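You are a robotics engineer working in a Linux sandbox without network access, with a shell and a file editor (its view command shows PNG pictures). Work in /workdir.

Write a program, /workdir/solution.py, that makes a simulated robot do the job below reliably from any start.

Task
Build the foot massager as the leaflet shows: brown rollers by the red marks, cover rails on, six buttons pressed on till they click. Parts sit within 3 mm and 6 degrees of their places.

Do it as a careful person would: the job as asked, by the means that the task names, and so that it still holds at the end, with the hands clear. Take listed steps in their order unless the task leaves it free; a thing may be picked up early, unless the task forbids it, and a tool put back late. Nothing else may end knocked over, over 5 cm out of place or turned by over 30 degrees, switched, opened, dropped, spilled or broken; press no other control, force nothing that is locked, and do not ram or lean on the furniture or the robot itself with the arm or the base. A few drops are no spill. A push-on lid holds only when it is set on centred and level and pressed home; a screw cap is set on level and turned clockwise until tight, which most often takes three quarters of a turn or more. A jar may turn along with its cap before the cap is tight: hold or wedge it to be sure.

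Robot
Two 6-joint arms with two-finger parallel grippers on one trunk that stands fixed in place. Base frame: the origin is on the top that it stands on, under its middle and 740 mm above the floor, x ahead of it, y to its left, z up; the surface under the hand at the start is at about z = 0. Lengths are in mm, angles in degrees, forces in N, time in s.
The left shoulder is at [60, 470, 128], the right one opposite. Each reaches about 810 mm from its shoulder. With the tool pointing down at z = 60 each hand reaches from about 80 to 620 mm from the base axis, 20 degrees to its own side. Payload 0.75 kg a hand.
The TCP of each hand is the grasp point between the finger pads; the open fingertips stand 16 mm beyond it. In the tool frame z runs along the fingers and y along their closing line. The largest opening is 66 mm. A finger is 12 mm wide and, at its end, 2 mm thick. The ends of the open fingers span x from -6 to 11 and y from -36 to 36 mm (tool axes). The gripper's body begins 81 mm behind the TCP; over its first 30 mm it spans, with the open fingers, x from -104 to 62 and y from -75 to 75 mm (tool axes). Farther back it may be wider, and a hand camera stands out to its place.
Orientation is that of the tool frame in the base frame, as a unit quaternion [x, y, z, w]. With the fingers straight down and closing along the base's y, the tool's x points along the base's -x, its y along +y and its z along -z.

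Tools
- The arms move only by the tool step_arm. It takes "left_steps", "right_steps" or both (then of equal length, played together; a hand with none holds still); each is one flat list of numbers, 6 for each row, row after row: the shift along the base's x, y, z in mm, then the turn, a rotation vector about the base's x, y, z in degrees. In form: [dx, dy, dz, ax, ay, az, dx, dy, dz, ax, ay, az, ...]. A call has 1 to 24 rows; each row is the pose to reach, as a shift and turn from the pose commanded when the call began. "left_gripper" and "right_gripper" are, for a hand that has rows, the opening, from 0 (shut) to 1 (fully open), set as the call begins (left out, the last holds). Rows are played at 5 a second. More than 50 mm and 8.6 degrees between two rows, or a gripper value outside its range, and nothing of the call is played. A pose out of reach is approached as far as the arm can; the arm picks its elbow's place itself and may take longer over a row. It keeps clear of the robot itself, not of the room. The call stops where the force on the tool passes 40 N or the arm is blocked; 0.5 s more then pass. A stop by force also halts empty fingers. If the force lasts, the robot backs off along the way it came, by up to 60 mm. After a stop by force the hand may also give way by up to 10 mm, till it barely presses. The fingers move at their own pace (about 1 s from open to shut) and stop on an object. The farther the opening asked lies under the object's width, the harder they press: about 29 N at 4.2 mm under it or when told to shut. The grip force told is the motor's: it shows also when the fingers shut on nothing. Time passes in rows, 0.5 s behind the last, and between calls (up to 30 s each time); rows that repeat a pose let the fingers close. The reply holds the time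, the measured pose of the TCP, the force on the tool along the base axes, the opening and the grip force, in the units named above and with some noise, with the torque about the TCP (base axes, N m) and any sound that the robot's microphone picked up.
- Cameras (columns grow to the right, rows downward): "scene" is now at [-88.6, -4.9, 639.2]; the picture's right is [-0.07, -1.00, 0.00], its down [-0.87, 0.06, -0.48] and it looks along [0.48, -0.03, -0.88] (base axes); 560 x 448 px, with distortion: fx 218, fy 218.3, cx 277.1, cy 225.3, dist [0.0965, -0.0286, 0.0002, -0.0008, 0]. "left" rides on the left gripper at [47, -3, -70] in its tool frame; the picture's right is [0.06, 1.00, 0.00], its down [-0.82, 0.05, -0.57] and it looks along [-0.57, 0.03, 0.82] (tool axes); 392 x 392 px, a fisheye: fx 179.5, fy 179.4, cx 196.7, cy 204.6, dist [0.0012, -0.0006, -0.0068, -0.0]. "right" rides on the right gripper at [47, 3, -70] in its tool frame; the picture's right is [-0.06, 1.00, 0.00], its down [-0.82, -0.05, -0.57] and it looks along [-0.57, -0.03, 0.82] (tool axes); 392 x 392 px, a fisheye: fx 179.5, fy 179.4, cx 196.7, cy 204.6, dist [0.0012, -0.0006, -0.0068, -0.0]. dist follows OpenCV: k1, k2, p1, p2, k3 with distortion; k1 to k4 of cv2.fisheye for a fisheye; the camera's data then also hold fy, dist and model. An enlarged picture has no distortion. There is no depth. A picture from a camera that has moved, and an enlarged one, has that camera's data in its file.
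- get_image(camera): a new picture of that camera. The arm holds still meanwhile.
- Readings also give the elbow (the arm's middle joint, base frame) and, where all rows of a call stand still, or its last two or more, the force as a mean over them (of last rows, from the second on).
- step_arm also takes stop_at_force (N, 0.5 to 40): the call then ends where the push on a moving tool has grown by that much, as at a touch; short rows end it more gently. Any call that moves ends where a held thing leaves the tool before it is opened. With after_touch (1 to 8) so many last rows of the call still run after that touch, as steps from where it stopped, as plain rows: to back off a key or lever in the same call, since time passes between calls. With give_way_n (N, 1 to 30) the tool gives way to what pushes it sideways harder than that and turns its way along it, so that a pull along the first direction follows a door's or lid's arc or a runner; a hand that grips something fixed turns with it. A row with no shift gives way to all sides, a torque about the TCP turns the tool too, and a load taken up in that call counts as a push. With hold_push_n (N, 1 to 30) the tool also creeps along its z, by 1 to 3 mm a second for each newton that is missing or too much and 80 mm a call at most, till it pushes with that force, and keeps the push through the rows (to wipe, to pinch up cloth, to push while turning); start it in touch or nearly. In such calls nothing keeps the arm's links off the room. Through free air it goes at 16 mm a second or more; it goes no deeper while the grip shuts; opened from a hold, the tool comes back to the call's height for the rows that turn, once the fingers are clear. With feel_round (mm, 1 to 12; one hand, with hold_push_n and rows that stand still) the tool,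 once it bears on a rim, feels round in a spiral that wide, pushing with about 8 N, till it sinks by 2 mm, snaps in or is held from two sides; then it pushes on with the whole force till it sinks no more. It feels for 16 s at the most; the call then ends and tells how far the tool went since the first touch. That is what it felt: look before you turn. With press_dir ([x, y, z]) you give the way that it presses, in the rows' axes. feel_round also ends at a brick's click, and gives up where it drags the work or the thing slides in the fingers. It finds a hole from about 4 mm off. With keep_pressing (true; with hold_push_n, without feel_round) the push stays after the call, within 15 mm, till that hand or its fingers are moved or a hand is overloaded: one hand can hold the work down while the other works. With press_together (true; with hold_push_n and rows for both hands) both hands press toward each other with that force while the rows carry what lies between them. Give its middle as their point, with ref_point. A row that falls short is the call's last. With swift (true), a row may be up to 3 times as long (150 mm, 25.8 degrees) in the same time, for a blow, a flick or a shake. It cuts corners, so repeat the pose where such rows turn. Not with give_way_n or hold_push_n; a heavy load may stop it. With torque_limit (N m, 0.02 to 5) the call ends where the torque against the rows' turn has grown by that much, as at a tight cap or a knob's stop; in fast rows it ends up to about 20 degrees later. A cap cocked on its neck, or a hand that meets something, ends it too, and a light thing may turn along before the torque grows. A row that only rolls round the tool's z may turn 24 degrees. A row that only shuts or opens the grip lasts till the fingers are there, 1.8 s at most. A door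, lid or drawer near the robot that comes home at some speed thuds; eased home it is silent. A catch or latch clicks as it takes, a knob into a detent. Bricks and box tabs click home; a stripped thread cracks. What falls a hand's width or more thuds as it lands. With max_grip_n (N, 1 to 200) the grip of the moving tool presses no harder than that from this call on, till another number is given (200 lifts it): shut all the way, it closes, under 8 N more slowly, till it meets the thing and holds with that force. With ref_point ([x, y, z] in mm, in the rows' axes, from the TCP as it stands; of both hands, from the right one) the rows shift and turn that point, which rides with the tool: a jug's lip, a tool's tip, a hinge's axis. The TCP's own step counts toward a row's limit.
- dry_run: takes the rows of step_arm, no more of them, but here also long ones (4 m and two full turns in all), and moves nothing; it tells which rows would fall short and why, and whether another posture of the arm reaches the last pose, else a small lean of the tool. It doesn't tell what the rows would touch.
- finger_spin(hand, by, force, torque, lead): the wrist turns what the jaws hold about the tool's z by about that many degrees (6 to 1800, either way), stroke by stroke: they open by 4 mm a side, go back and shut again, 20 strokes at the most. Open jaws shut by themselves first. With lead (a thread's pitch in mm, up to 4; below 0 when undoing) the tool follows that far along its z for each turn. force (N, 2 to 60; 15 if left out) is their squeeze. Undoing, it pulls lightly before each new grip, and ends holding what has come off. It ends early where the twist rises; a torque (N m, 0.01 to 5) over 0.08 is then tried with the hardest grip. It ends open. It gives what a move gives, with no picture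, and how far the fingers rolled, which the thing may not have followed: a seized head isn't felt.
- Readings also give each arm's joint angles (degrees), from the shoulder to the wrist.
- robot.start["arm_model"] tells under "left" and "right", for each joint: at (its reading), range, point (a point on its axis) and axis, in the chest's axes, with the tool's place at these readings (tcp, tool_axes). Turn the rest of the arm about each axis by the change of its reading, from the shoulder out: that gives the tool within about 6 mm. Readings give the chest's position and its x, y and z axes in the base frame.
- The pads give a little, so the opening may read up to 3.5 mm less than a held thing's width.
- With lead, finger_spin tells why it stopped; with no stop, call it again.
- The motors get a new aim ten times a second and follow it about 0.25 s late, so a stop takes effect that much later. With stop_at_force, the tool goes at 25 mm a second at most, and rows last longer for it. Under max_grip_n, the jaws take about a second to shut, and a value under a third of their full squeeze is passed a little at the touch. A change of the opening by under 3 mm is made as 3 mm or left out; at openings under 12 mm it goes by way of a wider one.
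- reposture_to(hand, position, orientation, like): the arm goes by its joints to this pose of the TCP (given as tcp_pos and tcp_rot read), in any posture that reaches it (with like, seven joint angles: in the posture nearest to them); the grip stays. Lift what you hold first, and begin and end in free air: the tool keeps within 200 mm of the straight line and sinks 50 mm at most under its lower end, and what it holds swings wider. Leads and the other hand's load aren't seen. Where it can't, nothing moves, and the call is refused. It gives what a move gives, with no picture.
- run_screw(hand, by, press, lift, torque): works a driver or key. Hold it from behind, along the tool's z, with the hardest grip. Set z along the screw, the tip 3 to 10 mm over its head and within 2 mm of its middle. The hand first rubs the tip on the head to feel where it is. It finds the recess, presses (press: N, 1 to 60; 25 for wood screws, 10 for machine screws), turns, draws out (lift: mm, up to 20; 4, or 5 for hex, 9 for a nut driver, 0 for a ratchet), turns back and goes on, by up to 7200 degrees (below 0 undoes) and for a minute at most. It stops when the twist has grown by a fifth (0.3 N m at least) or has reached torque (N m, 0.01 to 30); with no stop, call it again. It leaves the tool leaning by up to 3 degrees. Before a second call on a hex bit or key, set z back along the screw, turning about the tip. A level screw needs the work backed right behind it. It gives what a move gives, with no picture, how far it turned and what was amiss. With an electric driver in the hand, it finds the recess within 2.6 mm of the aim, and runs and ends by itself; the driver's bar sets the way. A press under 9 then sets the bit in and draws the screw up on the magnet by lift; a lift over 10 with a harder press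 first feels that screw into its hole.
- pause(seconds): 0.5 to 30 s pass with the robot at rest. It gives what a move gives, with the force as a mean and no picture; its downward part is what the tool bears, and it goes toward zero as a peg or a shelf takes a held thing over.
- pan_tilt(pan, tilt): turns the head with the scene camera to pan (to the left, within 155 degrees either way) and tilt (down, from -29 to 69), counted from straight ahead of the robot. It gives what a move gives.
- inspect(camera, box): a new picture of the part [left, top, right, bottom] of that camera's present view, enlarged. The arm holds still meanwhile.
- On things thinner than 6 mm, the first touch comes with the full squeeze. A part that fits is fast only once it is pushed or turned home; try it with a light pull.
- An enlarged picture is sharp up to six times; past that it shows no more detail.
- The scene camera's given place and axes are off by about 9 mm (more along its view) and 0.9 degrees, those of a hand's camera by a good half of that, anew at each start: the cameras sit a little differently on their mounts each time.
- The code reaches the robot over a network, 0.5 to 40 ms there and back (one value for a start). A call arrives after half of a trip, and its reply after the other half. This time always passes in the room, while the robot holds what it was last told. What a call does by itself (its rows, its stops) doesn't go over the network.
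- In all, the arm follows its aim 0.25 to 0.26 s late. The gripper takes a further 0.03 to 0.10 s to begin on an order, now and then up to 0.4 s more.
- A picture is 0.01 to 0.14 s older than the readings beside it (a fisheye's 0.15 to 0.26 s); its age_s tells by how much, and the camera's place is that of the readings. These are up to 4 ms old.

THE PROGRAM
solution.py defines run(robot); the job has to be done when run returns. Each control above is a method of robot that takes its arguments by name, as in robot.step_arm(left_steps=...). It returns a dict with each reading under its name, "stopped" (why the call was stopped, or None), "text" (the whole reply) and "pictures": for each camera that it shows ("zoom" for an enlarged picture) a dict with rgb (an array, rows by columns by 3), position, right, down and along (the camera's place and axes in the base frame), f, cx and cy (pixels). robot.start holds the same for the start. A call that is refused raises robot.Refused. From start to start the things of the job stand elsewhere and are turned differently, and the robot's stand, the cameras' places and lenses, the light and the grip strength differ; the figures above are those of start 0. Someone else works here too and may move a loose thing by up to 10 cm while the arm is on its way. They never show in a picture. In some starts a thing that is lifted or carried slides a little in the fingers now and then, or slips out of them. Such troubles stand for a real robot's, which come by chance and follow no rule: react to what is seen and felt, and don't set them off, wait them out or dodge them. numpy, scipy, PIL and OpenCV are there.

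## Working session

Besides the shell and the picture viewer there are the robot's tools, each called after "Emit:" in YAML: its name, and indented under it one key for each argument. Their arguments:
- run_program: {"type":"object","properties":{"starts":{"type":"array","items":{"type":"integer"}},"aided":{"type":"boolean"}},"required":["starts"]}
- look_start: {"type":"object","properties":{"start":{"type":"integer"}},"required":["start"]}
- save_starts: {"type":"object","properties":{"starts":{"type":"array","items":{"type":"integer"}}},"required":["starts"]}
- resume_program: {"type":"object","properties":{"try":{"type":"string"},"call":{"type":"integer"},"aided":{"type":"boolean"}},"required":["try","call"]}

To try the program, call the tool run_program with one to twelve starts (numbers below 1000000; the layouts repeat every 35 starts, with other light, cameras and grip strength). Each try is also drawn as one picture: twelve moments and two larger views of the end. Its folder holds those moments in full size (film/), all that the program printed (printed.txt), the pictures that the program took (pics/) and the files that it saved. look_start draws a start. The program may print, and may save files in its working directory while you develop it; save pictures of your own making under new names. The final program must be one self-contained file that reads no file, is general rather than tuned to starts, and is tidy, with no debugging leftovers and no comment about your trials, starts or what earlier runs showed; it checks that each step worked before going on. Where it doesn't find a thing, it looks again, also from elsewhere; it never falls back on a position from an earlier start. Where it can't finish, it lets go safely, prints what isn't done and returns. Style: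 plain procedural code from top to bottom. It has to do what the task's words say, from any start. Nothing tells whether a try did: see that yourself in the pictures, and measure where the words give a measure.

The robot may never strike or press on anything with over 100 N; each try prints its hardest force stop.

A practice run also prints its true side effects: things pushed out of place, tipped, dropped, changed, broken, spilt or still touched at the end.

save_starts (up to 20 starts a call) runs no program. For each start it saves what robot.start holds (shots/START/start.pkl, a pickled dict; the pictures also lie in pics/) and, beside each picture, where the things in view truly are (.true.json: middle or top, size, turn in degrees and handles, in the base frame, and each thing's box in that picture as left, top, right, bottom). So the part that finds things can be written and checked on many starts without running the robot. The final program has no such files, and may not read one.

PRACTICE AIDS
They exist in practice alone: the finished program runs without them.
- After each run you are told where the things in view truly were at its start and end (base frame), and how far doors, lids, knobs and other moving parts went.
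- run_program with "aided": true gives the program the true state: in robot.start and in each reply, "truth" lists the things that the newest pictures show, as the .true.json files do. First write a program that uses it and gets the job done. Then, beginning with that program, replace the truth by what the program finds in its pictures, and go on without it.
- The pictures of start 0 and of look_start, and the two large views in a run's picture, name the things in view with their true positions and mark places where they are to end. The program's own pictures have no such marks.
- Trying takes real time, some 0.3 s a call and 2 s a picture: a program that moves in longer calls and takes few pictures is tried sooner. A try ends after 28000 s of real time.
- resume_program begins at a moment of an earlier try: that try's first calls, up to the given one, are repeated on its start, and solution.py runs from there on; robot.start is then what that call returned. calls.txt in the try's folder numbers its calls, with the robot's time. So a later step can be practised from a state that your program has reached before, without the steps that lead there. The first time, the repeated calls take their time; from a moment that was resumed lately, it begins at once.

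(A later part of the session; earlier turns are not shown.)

View /workdir/v/a.png

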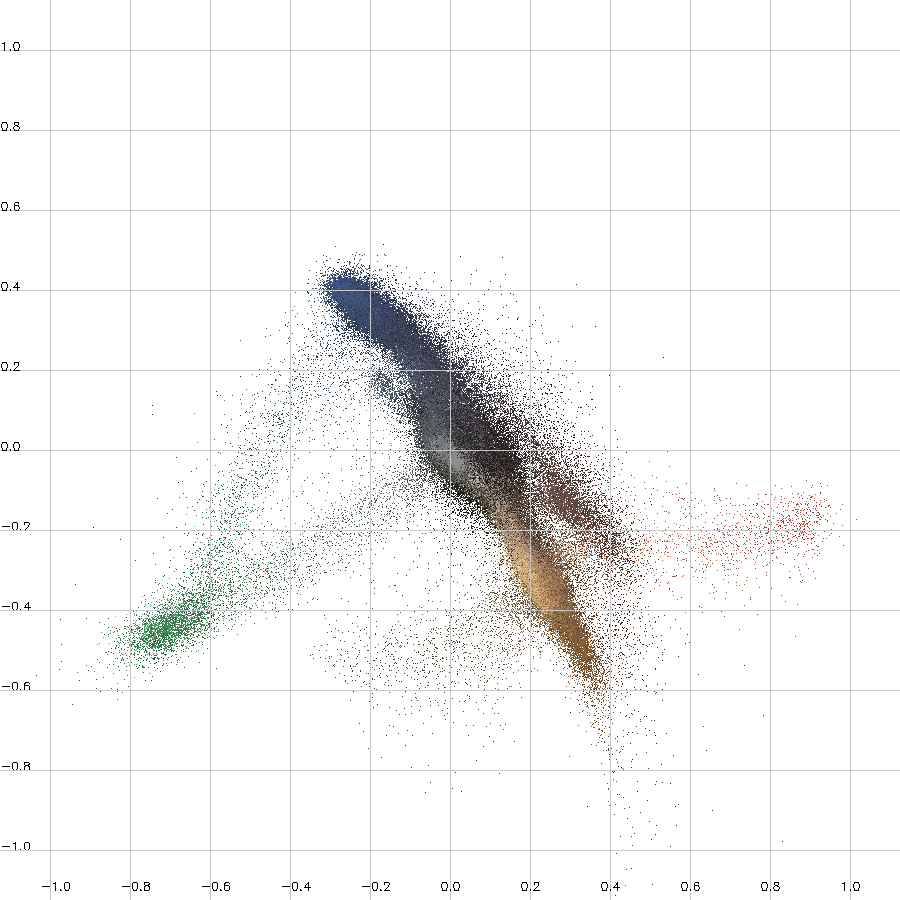

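View /workdir/v/b.png

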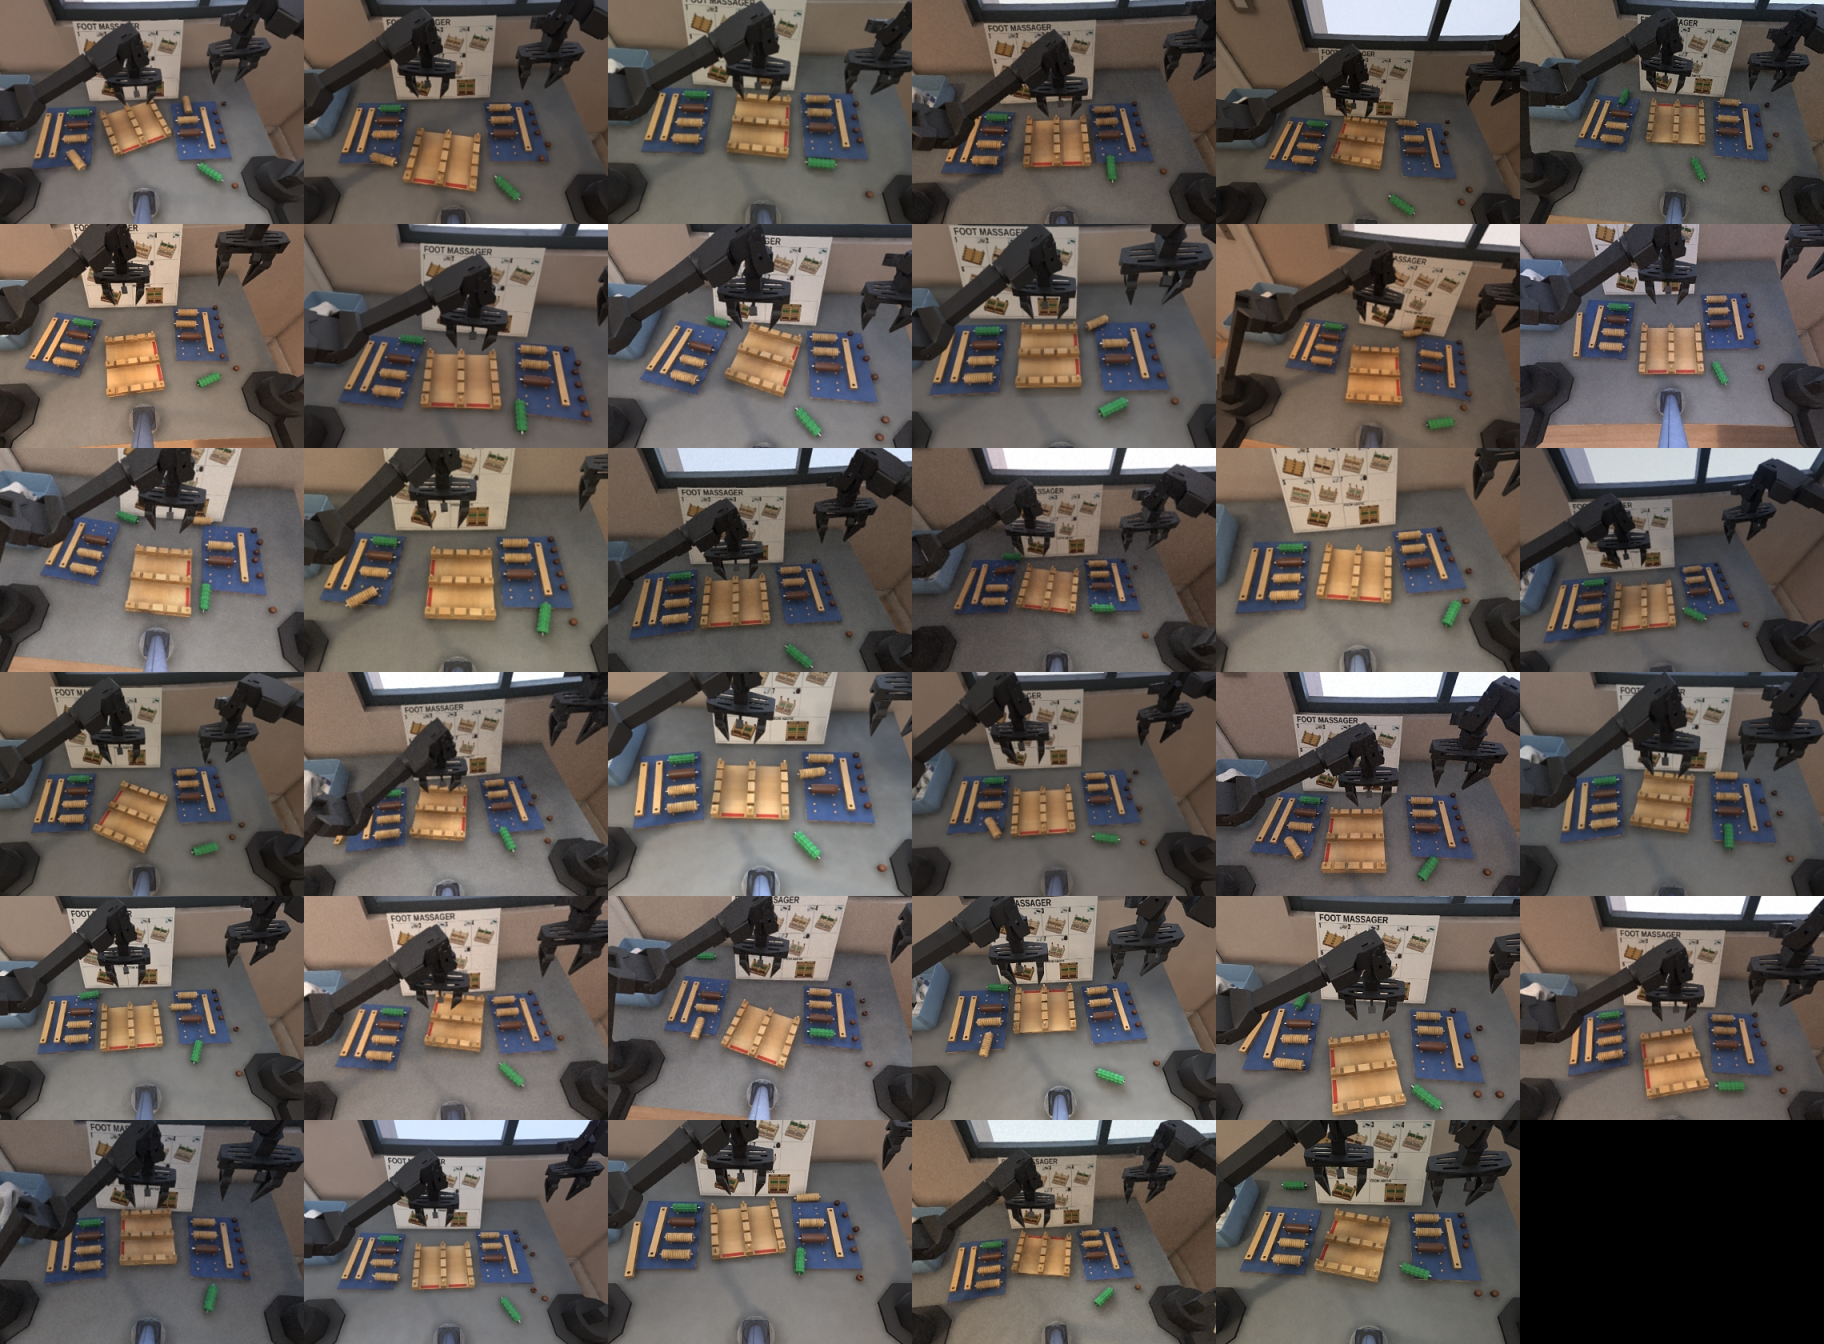

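```bash
cd /workdir && ls && wc -l src/*.py dev/*.py tools.py
```

```text
dev
old
pics
runs
shots
solution.py
src
start0
tools.py
v
   25 src/00_head.py
   63 src/10_geometry.py
  144 src/20_shapes.py
  148 src/30_edges.py
   75 src/40_arm.py
   25 dev/an2.py
   19 dev/an2b.py
   13 dev/an3.py
   18 dev/an4.py
   36 dev/an4b.py
   13 dev/an7.py
   15 dev/an7b.py
    6 dev/an8.py
   31 dev/base.py
   23 dev/e1.py
   16 dev/e2.py
   15 dev/e3.py
   62 dev/e4.py
   33 dev/e5.py
   18 dev/e6.py
   20 dev/e7.py
   44 dev/e8.py
   47 dev/ehead.py
   13 dev/g1.py
   16 dev/g2.py
   36 dev/g3.py
    9 dev/g4.py
   21 dev/g5.py
   93 dev/geo_frame.py
   49 dev/geo_frame2.py
   20 dev/kin0.py
   13 dev/lib.py
   20 dev/s1.py
   33 dev/vis0.py
   32 tools.py
 1264 total
```

```bash
cd /workdir && cat src/00_head.py src/10_geometry.py src/20_shapes.py
```

```text
"""Builds the foot massager: eight rollers into the frame, three rails over them, six buttons on the pegs.

Lengths are in mm and angles in degrees. A pose is a 4 x 4 matrix. A thing is a dict with its kind and
its pose. The own x of a roller, rail or button runs along its length or axis (a button's from the hole
to the dome). The frame's own x runs along the rollers, and its red marks lie towards its own -y.
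"""
import itertools

import cv2
import numpy as np
from numpy.linalg import inv, norm
from scipy.optimize import least_squares
from scipy.spatial.transform import Rotation

ROWS = ("smooth", "ribbed", "green", "ribbed")
ROLLERS = ("smooth", "ribbed", "green")
WALLS, SLOTS, PEGS = (-111.3, 0.0, 111.3), (-68.25, -22.75, 22.75, 68.25), (-93.2, 93.2)
PLATE_TOP, SLOT_FLOOR, WALL_TOP, PEG_TOP = 11.6, 26.3, 35.6, 57.0

SHOULDER, UPPER_ARM, FOREARM, WRIST_TO_TOOL = (60.0, 470.0, 128.0), (59.5, 0.0, 300.0), 300.0, 199.7
PLAY = np.array([0.2, 0.85, 0.5, 0.22, 0.25, 0.3])
UP = np.array([0.0, 0.0, 1.0])
DOWN = np.diag([-1.0, 1.0, -1.0])


# ---------------------------------------------------------------- poses

def turn(vector):
    """Rotation matrices of rotation vectors."""
    vector = np.asarray(vector, float)
    return Rotation.from_rotvec(vector.reshape(-1, 3), degrees=True).as_matrix().reshape(vector.shape + (3,))


def about(axis, angle):
    """Rotation matrices about "x", "y" or "z"."""
    return turn(np.multiply.outer(angle, np.eye(3)["xyz".index(axis)]))


def pose(R=np.eye(3), p=(0, 0, 0)):
    T = np.zeros(np.broadcast_shapes(np.shape(R)[:-2], np.shape(p)[:-1]) + (4, 4))
    T[..., :3, :3], T[..., :3, 3], T[..., 3, 3] = R, p, 1
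    return T


def twist(x):
    """The pose of a shift and a turn, given as six numbers."""
    x = np.asarray(x, float)
    return pose(turn(x[..., 3:]), x[..., :3])


def gap(T1, T0):
    """Shift and turn, along the outer axes, that lead from T0 to T1."""
    R = T1[..., :3, :3] @ np.swapaxes(T0[..., :3, :3], -1, -2)
    vector = Rotation.from_matrix(R.reshape(-1, 3, 3)).as_rotvec(degrees=True).reshape(R.shape[:-1])
    return np.concatenate([T1[..., :3, 3] - T0[..., :3, 3], vector], -1)


def moved(T, x):
    """T after a shift, and a turn about its own origin, along the outer axes."""
    x = np.asarray(x, float)
    return pose(turn(x[..., 3:]) @ T[..., :3, :3], T[..., :3, 3] + x[..., :3])


def raised(T, height):
    return pose(T[..., :3, :3], T[..., :3, 3] + height * UP)


def carry(T, points):
    points = np.asarray(points, float)
    return points @ np.swapaxes(T[..., :3, :3], -1, -2) + (T[:3, 3] if T.ndim == 2 else T[..., None, :3, 3])


def unit(v):
    return v / (norm(v, axis=-1, keepdims=True) + 1e-12)


def angle_between(a, b):
    return np.degrees(np.arccos(np.clip((unit(a) * unit(b)).sum(-1), -1, 1)))


def heading(v):
    return np.degrees(np.arctan2(v[..., 1], v[..., 0]))


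def grid(*axes):
    return np.stack(np.meshgrid(*axes, indexing="ij"), -1).reshape(-1, len(axes)).astype(float)


# ---------------------------------------------------------------- shapes

def body_profile(kind):
    """Places along the axis of a turned part's body, and its radius there."""
    if kind == "button":
        return np.array([[-9, -8.6, -7.5, -5, -2, 1, 3.5, 5.5, 7, 8.2, 9],
                         [7.6, 8.5, 9.3, 10, 10.4, 10.4, 9.9, 8.8, 7.2, 5, 2]], float)
    s = np.linspace(-43, 43, 73)
    if kind == "smooth":
        return s, np.interp(abs(s), [30, 43], [15.2, 13.8])
    if kind == "ribbed":
        return s, 12.9 + 2.4 * abs(np.sin(np.pi * s * 12 / 86))
    return s, 13.5 + 2.0 * abs(np.sin(np.pi * s * 6 / 86))


PROFILES = {kind: body_profile(kind) for kind in ROLLERS + ("button",)}
AXLE_END, AXLE_RADIUS, RAIL_HALF, RAIL_HOLE, BUTTON_HOLE, PEG_RADIUS = 53.0, 3.9, (105, 11, 6), 5.0, 4.2, 3.95
FINGERTIP = 14.2


def finger_section(back):
    """The span of a finger in the tool's x, and outwards from the opening, so far behind its tip."""
    return -1.35 - 0.363 * back, 8.63 + 0.19 * back + 0.7 * np.maximum(back - 45, 0), 0.1 * back, 1.6 + 0.457 * back


def box_distance(P, half, middle=(0, 0, 0)):
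    d = np.abs(P - middle) - half
    return np.maximum(np.maximum(d[..., 0], d[..., 1]), d[..., 2])


def distance(thing, points):
    """About how far the points lie from the thing; below zero inside it."""
    P = carry(inv(thing["pose"]), points)
    kind, x, y, z = thing["kind"], P[..., 0], P[..., 1], P[..., 2]
    if kind in PROFILES:
        s, r = PROFILES[kind]
        body = np.maximum(np.hypot(y, z) - np.interp(x, s, r), abs(x) - s[-1])
        if kind == "button":
            return np.maximum(body, norm(P, axis=-1) - 12.2)
        return np.minimum(body, np.maximum(np.hypot(y, z) - AXLE_RADIUS, abs(x) - AXLE_END))
    if kind == "rail":
        return np.maximum(box_distance(P, RAIL_HALF), RAIL_HOLE - np.hypot(abs(x) - PEGS[1], y))
    if kind == "frame":
        x, y = np.minimum(abs(x), abs(abs(x) - WALLS[2])), abs(y)
        beside = np.minimum(np.minimum(abs(y - SLOTS[2]), abs(y - SLOTS[3])) - 4.8, 105 - y)
        teeth = np.maximum(np.maximum(-beside, z - WALL_TOP), z - WALL_TOP + 2 - beside)
        wall = np.maximum(np.maximum(x - 11, y - 105), np.minimum(z - SLOT_FLOOR, teeth))
        peg = np.maximum(np.hypot(x, y - PEGS[1]) - PEG_RADIUS, z - PEG_TOP)
        return np.minimum(np.minimum(wall, peg), box_distance(P, (123, 105, PLATE_TOP)))
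    if kind == "fingers":
        y, back = abs(y) - thing["opening"] / 2, FINGERTIP - z
        x0, x1, y0, y1 = finger_section(back)
        return np.max([-back, back - 80, x0 - x, x - x1, y0 - y, y - y1], axis=0)
    return box_distance(P, thing["half"])


def lines(ends, step):
    """Points along straight edges, and the edges' directions."""
    points, directions = [], []
    for a, b in np.array(ends, float):
        count = max(2, int(norm(b - a) / step))
        points.append(a + np.outer(np.arange(1, count + 1) / (count + 1), b - a))
        directions.append(np.tile(unit(b - a), (count, 1)))
    return np.concatenate(points), np.concatenate(directions)


def circle(middle, radius, axis, count):
    a = np.radians(np.arange(count) * 360 / count)
    ring = np.roll(np.stack([0 * a, np.cos(a), np.sin(a)], 1), "xyz".index(axis), 1)
    return middle + radius * ring, np.cross(np.eye(3)["xyz".index(axis)], ring)


def turned_contour(s, r, eye, steps=48):
    """Where the rays from the eye graze a body turned about x, and the contour's direction there."""
    ds, dr = np.repeat(np.diff(s), 2), np.repeat(np.diff(r), 2)
    a = np.radians(np.linspace(0, 360, steps + 1))
    ring, axis = np.stack([0 * a, np.cos(a), np.sin(a)], 1), np.array([1.0, 0, 0])
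    P = np.repeat(s, 2)[1:-1, None, None] * axis + np.repeat(r, 2)[1:-1, None, None] * ring
    N = unit(ds[:, None, None] * ring - dr[:, None, None] * axis)
    facing, both, found = ((eye - P) * N).sum(2), np.concatenate([P, N], 2), []
    for i, j in ((np.s_[:-1], np.s_[1:]), (np.s_[::2, :-1], np.s_[::2, 1:])):
        at = facing[i] * facing[j] < 0
        t = (facing[i][at] / (facing[i][at] - facing[j][at]))[:, None]
        found.append(both[i][at] * (1 - t) + both[j][at] * t)
    P, N = np.split(np.concatenate(found), 2, 1)
    return P, unit(np.cross(N, eye - P))


def frame_edges():
    ends = []
    for s in (-1, 1):
        for z in (1, PLATE_TOP - 1):
            ends += [[(-121, 106 * s, z), (121, 106 * s, z)], [(124 * s, -103, z), (124 * s, 103, z)]]
        ends += [[(19 * s, y, 11.8), (92.3 * s, y, 11.8)] for y in (-103.3, -91.2)]
        ends += [[(x * s, -103.3, 11.8), (x * s, -91.2, 11.8)] for x in (19, 92.3)]
    teeth = list(zip([-105] + [y + 4.8 for y in SLOTS], [y - 4.8 for y in SLOTS] + [105]))
    for wall in WALLS:
        for x in (wall - 11, wall + 11):
            ends.append([(x, -105, PLATE_TOP), (x, 105, PLATE_TOP)])
            ends += [[(x, a + 2, WALL_TOP), (x, b - 2, WALL_TOP)] for a, b in teeth]
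            ends += [[(x, y - 4.8, SLOT_FLOOR), (x, y + 4.8, SLOT_FLOOR)] for y in SLOTS]
        across = [(y, z) for a, b in teeth for y, z in ((a, WALL_TOP - 2), (a + 2, WALL_TOP),
                                                        (b, WALL_TOP - 2), (b - 2, WALL_TOP))]
        across += [(y + d, SLOT_FLOOR) for y in SLOTS for d in (-4.8, 4.8)]
        ends += [[(wall - 11, y, z), (wall + 11, y, z)] for y, z in across]
    return lines(ends, 5)


FRAME_EDGES = frame_edges()


def outline(thing, eye):
    """Points on the edges that the thing shows to the eye, and the edges' directions, in its own axes."""
    kind, eye = thing["kind"], carry(inv(thing["pose"]), eye)
    if kind == "button":
        s, r = PROFILES[kind]
        pieces = [turned_contour(np.r_[s[0], s, s[-1]], np.r_[0, r, 0], eye, 72)]
        if eye[0] < s[0]:
            pieces.append(circle([s[0], 0, 0], BUTTON_HOLE, "x", 24))
    elif kind in ROLLERS:
        s, r = PROFILES[kind]
        end_s = np.r_[np.linspace(s[-1], AXLE_END - 1, 7), AXLE_END, AXLE_END]
        end_r = np.r_[[AXLE_RADIUS] * 7, AXLE_RADIUS - 1, 0]
        pieces = [turned_contour(np.r_[-end_s[::-1], s, end_s], np.r_[end_r[::-1], r, end_r], eye)]
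        if abs(eye[0]) > s[-1] + 8:
            pieces.append(circle([np.sign(eye[0]) * s[-1], 0, 0], r[-1], "x", 24))
    elif kind == "rail":
        corners = grid(*[(-1, 1)] * 3) * np.subtract(RAIL_HALF, 0.3)
        pieces = [lines([(a, b) for a, b in itertools.combinations(corners, 2) if (a != b).sum() == 1], 3)]
        pieces += [circle([x, 0, np.sign(eye[2]) * RAIL_HALF[2]], RAIL_HOLE, "z", 24) for x in PEGS]
    elif kind == "frame":
        pieces = [FRAME_EDGES]
        for x, y in grid(WALLS, PEGS):
            side = PEG_RADIUS * unit(np.cross(UP, eye - [x, y, 0]))
            ends = [[[x, y, WALL_TOP + 1] + d, [x, y, PEG_TOP] + d] for d in (side, -side)]
            pieces.append(lines(ends, 4))
    else:
        tip, outer, inner = finger_section(0), finger_section(30), finger_section(45)
        path = np.array([(outer[1], outer[3], -30), (tip[1], tip[3], 0), (tip[1], tip[2], 0), (tip[0], tip[2], 0),
                         (inner[0], inner[2], -45)]) + [0, thing["opening"] / 2, FINGERTIP]
        pieces = [lines(list(zip(side, side[1:])), 0.8) for side in (path, path * [1, -1, 1])]
    return [np.concatenate(part) for part in zip(*pieces)]
```

```bash
cd /workdir && cat src/30_edges.py src/40_arm.py
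```

```text
# ---------------------------------------------------------------- fitting shapes to pictures

def told_camera(picture):
    U, _, V = np.linalg.svd(np.stack([picture["right"], picture["down"], picture["along"]], 1))
    return pose(U @ V, picture["position"])


def make_view(picture, camera):
    """A picture with its camera's pose, brought to a common brightness."""
    image = picture["rgb"].astype(np.float32)
    image *= 150 / max(np.percentile(image[::4, ::4].max(2), 80), 40)
    return dict(picture, pose=camera, image=cv2.GaussianBlur(image, (0, 0), 0.7))


def pixels(view, points):
    X = carry(inv(view["pose"]), points)
    x, y, z = X[..., 0], X[..., 1], X[..., 2]
    if view.get("model") == "fisheye":
        r = np.hypot(x, y) + 1e-9
        t = np.minimum(np.arctan2(r, z), 1.6)
        scale = t * np.polyval(np.r_[view["dist"][::-1], 1], t * t) / r
    else:
        scale = 1 / np.maximum(z, 1e-3)
        if view.get("model") == "radial":
            k1, k2, _, _, k3 = view["dist"]
            scale = scale * np.polyval([k3, k2, k1, 1], np.minimum((x * x + y * y) * scale ** 2, 3))
    return np.stack([view["cx"] + view["f"] * scale * x, view["cy"] + view.get("fy", view["f"]) * scale * y], -1)


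def sample(image, uv, how=cv2.INTER_LINEAR):
    return cv2.remap(image, uv.astype(np.float32), None, how, borderMode=cv2.BORDER_REPLICATE)


def in_picture(view, uv, margin=4):
    inside = ((uv > margin) & (uv < np.array(view["rgb"].shape[1::-1]) - margin)).all(-1)
    if view.get("model") == "fisheye":
        inside &= norm(uv - [view["cx"], view["cy"]], axis=-1) < view["f"]
    return inside


def hidden(points, eye, things, margin):
    """Which of the points lie behind the things, or within the margin of doing so."""
    rays, result = unit(eye - points), np.zeros(len(points), bool)
    for thing in things:
        size = {"button": 14, "frame": 170, "rail": 108, "fingers": 110}.get(thing["kind"], 56)
        size = norm(thing["half"]) if "half" in thing else size
        offset = thing["pose"][:3, 3] - points
        near = ~result & (norm(np.cross(offset, rays), axis=1) < size) & ((offset * rays).sum(1) > -size)
        if near.any():
            steps = np.r_[np.geomspace(0.8, 30, 22), np.arange(33, 130, 3)] + max(margin, 0) * 2
            steps = steps[steps < norm(eye - points[near], axis=1).min() - 10]
            march = points[near, None] + rays[near, None] * steps[:, None]
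            result[near] = (distance(thing, march) < margin).any(1)
    return result


def visible_edges(view, thing, others):
    eye = view["pose"][:3, 3]
    P, D = outline(thing, eye)
    X = carry(thing["pose"], P)
    keep = in_picture(view, pixels(view, X))
    keep[keep] = ~hidden(X[keep], eye, [thing], -0.15)
    keep[keep] = ~hidden(X[keep], eye, [other for other in others if other is not thing], 1.0)
    return P[keep], D[keep]


def edge_motion(view, T, P, D):
    """Pixels of edge points, the edges' normals there, and how the pixels move when the pose T changes."""
    uv = pixels(view, carry(T, P))
    normal = unit(pixels(view, carry(T, P + 0.1 * D)) - uv)[:, ::-1] * [1, -1]
    return uv, normal, (pixels(view, carry(T @ twist(0.01 * np.eye(6)), P)) - uv) / 0.01


def pixels_per_mm(view, T):
    return view["f"] / norm(T[:3, 3] - view["pose"][:3, 3])


def find_edges(view, uv, normal, reach):
    """How far along each normal the likeliest edge lies, and whether there is one."""
    steps = np.arange(-np.ceil(reach) - 1, reach + 1.5, 0.5)
    track = uv[:, None] + steps[:, None] * normal[:, None]
    sideways = (normal[:, ::-1] * [1, -1])[:, None]
    colours = sum(sample(view["image"], track + k * sideways, cv2.INTER_CUBIC) for k in (-1, 0, 1)) / 3
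    change = norm(colours[:, 2:] - colours[:, :-2], axis=2)
    before, here, after, steps = change[:, :-2], change[:, 1:-1], change[:, 2:], steps[2:-2]
    merit = ((here >= before) & (here > after)) * np.minimum(here, 25) * np.exp(-1.4 * (steps / reach) ** 2)
    best = np.arange(len(uv)), merit.argmax(1)
    bend = np.minimum(before[best] - 2 * here[best] + after[best], -1e-6)
    return steps[best[1]] + 0.25 * (before[best] - after[best]) / bend, (merit[best] > 0) & (here[best] > 4)


def refine(views, thing, others, spread, reaches=(2.0, 1.2, 0.6)):
    """The thing, moved till its edges lie on those in the views, with the share of them that is found.

    The spread tells how far off the given pose may be, along and about the thing's own axes."""
    fit, x, doubt = dict(thing, share=0.0, count=0), np.zeros(6), np.diag(np.asarray(spread, float) ** -2)
    others = [other for other in others if other is not thing]
    for reach in reaches:
        rows, offsets, widths, total = [np.zeros((0, 6))], [[]], [[]], 0
        for view in views:
            P, D = visible_edges(view, fit, others)
            if len(P):
                uv, normal, motion = edge_motion(view, fit["pose"], P, D)
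                span = max(2.0, reach * pixels_per_mm(view, fit["pose"]))
                offset, found = find_edges(view, uv, normal, span)
                rows.append((motion * normal).sum(2).T[found])
                offsets.append(offset[found])
                widths.append(np.full(found.sum(), span / 4))
                total += len(P)
        A, b, width = np.concatenate(rows), np.concatenate(offsets), np.concatenate(widths)
        if len(b) < 10:
            return dict(fit, share=0.0, count=0)
        step = np.zeros(6)
        for _ in range(12):
            weight = 0.25 / (width ** 2 + (A @ step - b) ** 2)
            sureness = A.T @ (A * weight[:, None]) + doubt
            step = np.linalg.solve(sureness, A.T @ (weight * b) - doubt @ x)
        x, count = x + step, (abs(A @ step - b) < 1.6 * width).sum()
        fit.update(pose=fit["pose"] @ twist(step), share=count / total, count=count, sureness=sureness)
    return fit


def edge_field(view, blur):
    """For each pixel, how clearly and which way an edge runs through it (the angle is doubled)."""
    image = cv2.GaussianBlur(view["image"], (0, 0), blur)
    gx, gy = cv2.Sobel(image, -1, 1, 0) * blur / 12, cv2.Sobel(image, -1, 0, 1) * blur / 12
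    xx, xy, yy = (gx * gx).sum(2), (gx * gy).sum(2), (gy * gy).sum(2)
    return np.stack([xx - yy, 2 * xy], 2) / (xx + yy + 16)[..., None]


def locate(view, thing, others, spread):
    """The thing, moved to where its edges agree best with the view's, by a search over the spread."""
    rng, spread = np.random.default_rng(0), np.asarray(spread, float)
    P, D = visible_edges(view, thing, others)
    if len(P) < 10:
        return dict(thing, agreement=0.0)
    uv, normal, motion = edge_motion(view, thing["pose"], P[::len(P) // 200 + 1], D[::len(P) // 200 + 1])
    wanted = np.stack([normal[:, 0] ** 2 - normal[:, 1] ** 2, 2 * normal[:, 0] * normal[:, 1]], 1)
    field = edge_field(view, max(1.2, 0.7 * pixels_per_mm(view, thing["pose"])))
    tries = rng.normal(size=(4000, 6)) * rng.choice([0.3, 1, 1], (4000, 1))
    for k in range(10):
        places = uv + np.tensordot(tries * spread, motion, 1)
        score = np.einsum("kni,ni->k", sample(field, places), wanted) / len(uv) - 0.003 * (tries ** 2).sum(1)
        best = tries[np.argsort(-score)[:20]]
        tries = np.r_[best, np.repeat(best, 25, 0) + rng.normal(size=(500, 6)) * 0.35 * 0.75 ** k]
    return dict(thing, pose=thing["pose"] @ twist(best[0] * spread), agreement=score.max())


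# ---------------------------------------------------------------- the arms

def forward(arm, q):
    """The tool's pose, the wrist and the elbow at the joint angles q."""
    upper = about("z", q[..., 0]) @ about("y", q[..., 1])
    elbow, fore = arm["shoulder"] + upper @ UPPER_ARM, upper @ about("y", q[..., 2])
    wrist = elbow + FOREARM * fore[..., 2]
    R = fore @ about("z", q[..., 3]) @ about("y", q[..., 4]) @ about("z", q[..., 5])
    return pose(R, wrist + WRIST_TO_TOOL * R[..., 2]), wrist, elbow


def inverse(arm, T):
    """The joint angles for the tool's pose T. Out of reach, the arm is stretched straight towards it."""
    d = T[..., :3, 3] - WRIST_TO_TOOL * T[..., :3, 2] - arm["shoulder"]
    upper, kink = norm(UPPER_ARM), np.degrees(np.arctan2(UPPER_ARM[0], UPPER_ARM[2]))
    bend = np.arccos(np.clip(((d * d).sum(-1) - upper ** 2 - FOREARM ** 2) / (2 * upper * FOREARM), -1, 1))
    lean = angle_between(d, UP) - np.degrees(np.arctan2(FOREARM * np.sin(bend), upper + FOREARM * np.cos(bend)))
    fore = about("z", heading(d)) @ about("y", lean + np.degrees(bend))
    M = np.swapaxes(fore, -1, -2) @ T[..., :3, :3]
    return np.stack([heading(d), lean - kink, np.degrees(bend) + kink, heading(M[..., 2]),
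                     angle_between(M[..., 2], UP), heading(M[..., 2, :] * [-1, 1, 1])], -1)


def read_tool(reply, hand):
    return pose(Rotation.from_quat(reply[hand + "_tcp_rot"]).as_matrix(), reply[hand + "_tcp_pos"])


def make_arm(start, hand):
    side = 1 if hand == "left" else -1
    arm = {"hand": hand, "side": side, "shoulder": np.multiply(SHOULDER, [1, side, 1]), "offsets": np.zeros(6),
           "told mount": inv(read_tool(start, hand)) @ told_camera(start["pictures"][hand]),
           "opening": start[hand + "_opening"], "held": None}
    arm["q"] = arm["command"] = inverse(arm, read_tool(start, hand))
    arm["mount"] = arm["told mount"]
    return arm


def tool_pose(arm, q=None):
    """Where the tool truly is at the joint readings q."""
    return forward(arm, (arm["q"] if q is None else q) + arm["offsets"])[0]


def fingers(arm, tool=None):
    return {"kind": "fingers", "pose": tool_pose(arm) if tool is None else tool, "opening": arm["opening"]}


def play(robot, arm, commands, **options):
    """Leads the arm through these commands, which are given as joint angles."""
    hand, poses = arm["hand"], forward(arm, np.vstack([arm["command"], commands]))[0]
    for i in range(0, len(commands), 24):
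        rows = gap(poses[i + 1:i + 25], poses[i])
        reply = robot.step_arm(**{hand + "_steps": rows.ravel().tolist()}, **options)
        arm.update(q=inverse(arm, read_tool(reply, hand)), command=commands[i + len(rows) - 1],
                   opening=reply[hand + "_opening"], force=np.array(reply.get(hand + "_mean force", reply[hand + "_wrist_force"])))
        if reply["stopped"]:
            arm["command"] = arm["q"]
            break
    return reply


def stride(robot, arm, goal, pace=30, rest=2, **options):
    """One move of the joints towards the tool's pose goal, with each joint's play taken up at once."""
    way = inverse(arm, goal) - arm["offsets"] - arm["q"]
    first = np.where(abs(way) > DEAD, arm["q"] + np.sign(way) * PLAY, arm["command"])
    way = np.where(abs(way) > DEAD, way, 0)
    for count in itertools.count(1):
        t = np.linspace(0, 1, count + 1)
        commands = first + np.outer(0.3 * t + 0.35 * (1 - np.cos(np.pi * t)), way)
        poses = forward(arm, commands)[0]
        steps = gap(poses[1:], poses[:-1])
        if norm(steps[:, :3], axis=1).max() < pace and norm(steps[:, 3:], axis=1).max() < 7.5:
            break
    return play(robot, arm, np.vstack([commands] + [commands[-1]] * rest), **options), way
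```

```bash
cd /workdir && cat dev/e8.py dev/g2.py dev/lib.py tools.py
```

```text
import pickle
BIAS=np.array([0,-.87,-.27,0,-.07,0])
def send(robot,a,qs,**o):
    poses=np.concatenate([a['cmd'][None],forward(a,np.array(qs))[0]])
    for i in range(0,len(qs),24):
        rows=gap(poses[i+1:i+25],poses[i]); r=robot.step_arm(**{a['hand']+'_steps':rows.ravel().tolist()},**o)
    a['cmd']=poses[-1]; a['q']=inverse(a,read_tool(r,a['hand'])); return r
def glide(robot,a,c1,pace=30,rest=2,least=1):
    c0=inverse(a,a['cmd'])
    for n in itertools.count(least):
        t=np.linspace(0,1,n+1); cs=c0+np.outer(.3*t+.35*(1-np.cos(np.pi*t)),c1-c0); P=forward(a,cs)[0]; s=gap(P[1:],P[:-1])
        if norm(s[:,:3],axis=1).max()<pace and norm(s[:,3:],axis=1).max()<7.5: break
    return send(robot,a,list(cs[1:])+[c1]*rest)
def run(robot):
    st=robot.start; arms={h:make_arm(st,h) for h in('left','right')}
    for a in arms.values():
        a['cmd']=forward(a,a['q']+BIAS)[0]; glide(robot,a,inverse(a,pose(DOWN,[280,350*a['side'],280])))
    rng=np.random.default_rng(1); LOG=[]
    for h,a in arms.items():
        for k in range(25):
            while True:
                T=pose(turn(np.r_[rng.normal(size=2)*8,0])@about('z',rng.uniform(-180,180))@DOWN,[rng.uniform(150,400),a['side']*rng.uniform(-60,300),rng.uniform(120,150)]); q=inverse(a,raised(T,30))
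                if q[2]>35 and abs(q[5])<160: break
            mode=k%5
            glide(robot,a,q+BIAS); qt=inverse(a,T); way=np.sign(qt-a['q'])
            for stage in range(9):
                q0=a['q'].copy(); c0=inverse(a,a['cmd']); e=qt-q0
                if mode==3 or mode==4:
                    c1=qt+BIAS if stage==0 else c0+e*.8
                    if stage==0: glide(robot,a,c1,10,0)
                    amp=np.linspace(1.3,0.1,8)*(-1)**np.arange(8) if mode==3 else np.repeat(np.linspace(1.2,0.2,6)*(-1)**np.arange(6),2)
                    r=send(robot,a,[c1+x*PLAY for x in amp]+[c1]*3)
                elif stage==0: r=glide(robot,a,qt+BIAS+way*PLAY*.7,8)
                elif mode==0: r=glide(robot,a,c0+e*.8,8)
                else:
                    if mode==2:
                        J=(gap(forward(a,q0+.01*np.eye(6))[0],forward(a,q0)[0])/.01).T; W=np.array([1,1,.15,.7,.7,.7])
                        cost=np.array([.8,4,2,.5,.5,.3]); err=gap(T,forward(a,q0)[0])
                        e=np.linalg.solve((J*W[:,None]).T@(J*W[:,None])+np.diag(cost**2),(J*W[:,None]).T@(W*err))
                    rev=(np.sign(e)!=way)&(abs(e)>.05); way=np.where(rev,-way,way)
                    r=glide(robot,a,c0+e*.8+rev*way*PLAY*1.0,8,2,3)
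                LOG.append((h,k,mode,stage,q0,c0,e,a['q'].copy(),inverse(a,a['cmd']),gap(tool_pose(a),T),0,r['time_s']))
        glide(robot,a,inverse(a,pose(DOWN,[280,350*a['side'],280])))
    pickle.dump(LOG,open('log.pkl','wb'))
from lib import *
D=pickle.load(open('v/cal.pkl','rb'))
out=[]
for s,(st,F,o) in D.items():
    P=pics(f'009_start{s}')
    for h in('left','right'):
        a=make_arm(st,h); obs=[(inverse(a,Cr@inv(a['told mount'])),T) for hh,T,Cr,S,sc,e,n in o if hh==h and sc>.33]
        q=np.array([x[0] for x in obs]); T=np.array([x[1] for x in obs]); K=pose(p=[0,0,100])
        def res(x):
            C=forward(a,q+x[9:])[0]@a['told mount']@twist(x[3:9]); Fx=F@twist([x[0],x[1],0,0,0,x[2]])
            return np.r_[(gap(Fx@inv(T)@K,C@K)*[1,1,1,3,3,3]).ravel(),x[:3],x[3:6]/10,x[6:9]/.7,x[9:]/5]
        r=least_squares(res,np.zeros(15),loss='soft_l1',f_scale=.7); M=a['told mount']@twist(r.x[3:9])
        V=[(make_view(p,M),S[h+'_opening'],t) for t,c,p,S,rr in P if t in('fzoom','fing') and np.linalg.norm(np.array(p['position'])-S[h+'_tcp_pos'])<100]
        print(s,h,r.x[3:],[(v[1],v[2],v[0].get('model')) for v in V])
        out.append((s,h,M,V))
pickle.dump(out,open('v/fing.pkl','wb'))
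import sys,glob,pickle,time; sys.path.insert(0,'/workdir')
from tools import *
import os
exec(compile(''.join(open(f).read() for f in sorted(glob.glob('/workdir/src/*.py'))),'/workdir/v/all.py','exec'))
open('/workdir/v/all.py','w').write(''.join(open(f).read() for f in sorted(glob.glob('/workdir/src/*.py'))))
np.set_printoptions(suppress=True,linewidth=200,precision=2)
def draw(view,things,scale=2,others=(),col=(0,255,0),im=None,gamma=.8):
    if im is None: im=cv2.resize((255*(bgr(view)/255)**gamma).astype(np.uint8),None,fx=scale,fy=scale,interpolation=cv2.INTER_CUBIC)
    for t in things:
        P,D=visible_edges(view,t,others)
        for u,v in pixels(view,carry(t['pose'],P)):
            cv2.circle(im,(int(((u+.5)*scale-.5)*16),int(((v+.5)*scale-.5)*16)),11,col,-1,cv2.LINE_AA,4)
    return im
import numpy as np, cv2, pickle, json
def montage(ims, cols, scale=1):
    h=max(i.shape[0] for i in ims); w=max(i.shape[1] for i in ims)
    rows=(len(ims)+cols-1)//cols
    M=np.zeros((rows*h,cols*w,3),np.uint8)
    for k,i in enumerate(ims):
        M[(k//cols)*h:(k//cols)*h+i.shape[0],(k%cols)*w:(k%cols)*w+i.shape[1]]=i
    if scale!=1: M=cv2.resize(M,None,fx=scale,fy=scale,interpolation=cv2.INTER_CUBIC if scale>1 else cv2.INTER_AREA)
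    return M
def pics(run, tagf=None):
    L=pickle.load(open(f'runs/{run}/log.pkl','rb'))
    out=[]
    for tag,r,S in L:
        for c,p in r.get('pictures',{}).items():
            if tagf is None or tag in tagf: out.append((tag,c,p,S,r))
    return out
def bgr(p): return np.ascontiguousarray(p['rgb'][:,:,::-1])
def plot(panels, name='v/a.png', W=1500, H=200):
    cols=[(200,80,0),(0,140,255),(0,160,0),(0,0,220),(160,0,160),(90,90,90)]
    ims=[]
    for title,curves in panels:
        im=np.full((H,W,3),255,np.uint8); lo=min(np.nanmin(c) for c in curves); hi=max(np.nanmax(c) for c in curves)+1e-6
        st=10**np.floor(np.log10((hi-lo)/2.5)); st*=[m for m in(1,2,5,10) if (hi-lo)/(st*m)<9][0]
        Y=lambda v:int(H-8-(v-lo)/(hi-lo)*(H-16))
        for v in np.arange(np.ceil(lo/st)*st,hi,st):
            cv2.line(im,(40,Y(v)),(W,Y(v)),(220,220,220)); cv2.putText(im,'%g'%round(v,4),(0,Y(v)+4),0,.4,(0,0,0))
        for c,col in zip(curves,cols):
            pts=[(int(45+i*(W-50)/max(1,len(c)-1)),Y(v)) for i,v in enumerate(c) if np.isfinite(v)]
            cv2.polylines(im,[np.array(pts)],False,col,1,cv2.LINE_AA)
            for q in pts: cv2.circle(im,q,2,col,-1)
        cv2.putText(im,title,(50,14),0,.5,(0,0,0)); cv2.line(im,(0,H-1),(W,H-1),(0,0,0)); ims.append(im)
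    cv2.imwrite(name,np.concatenate(ims))
```

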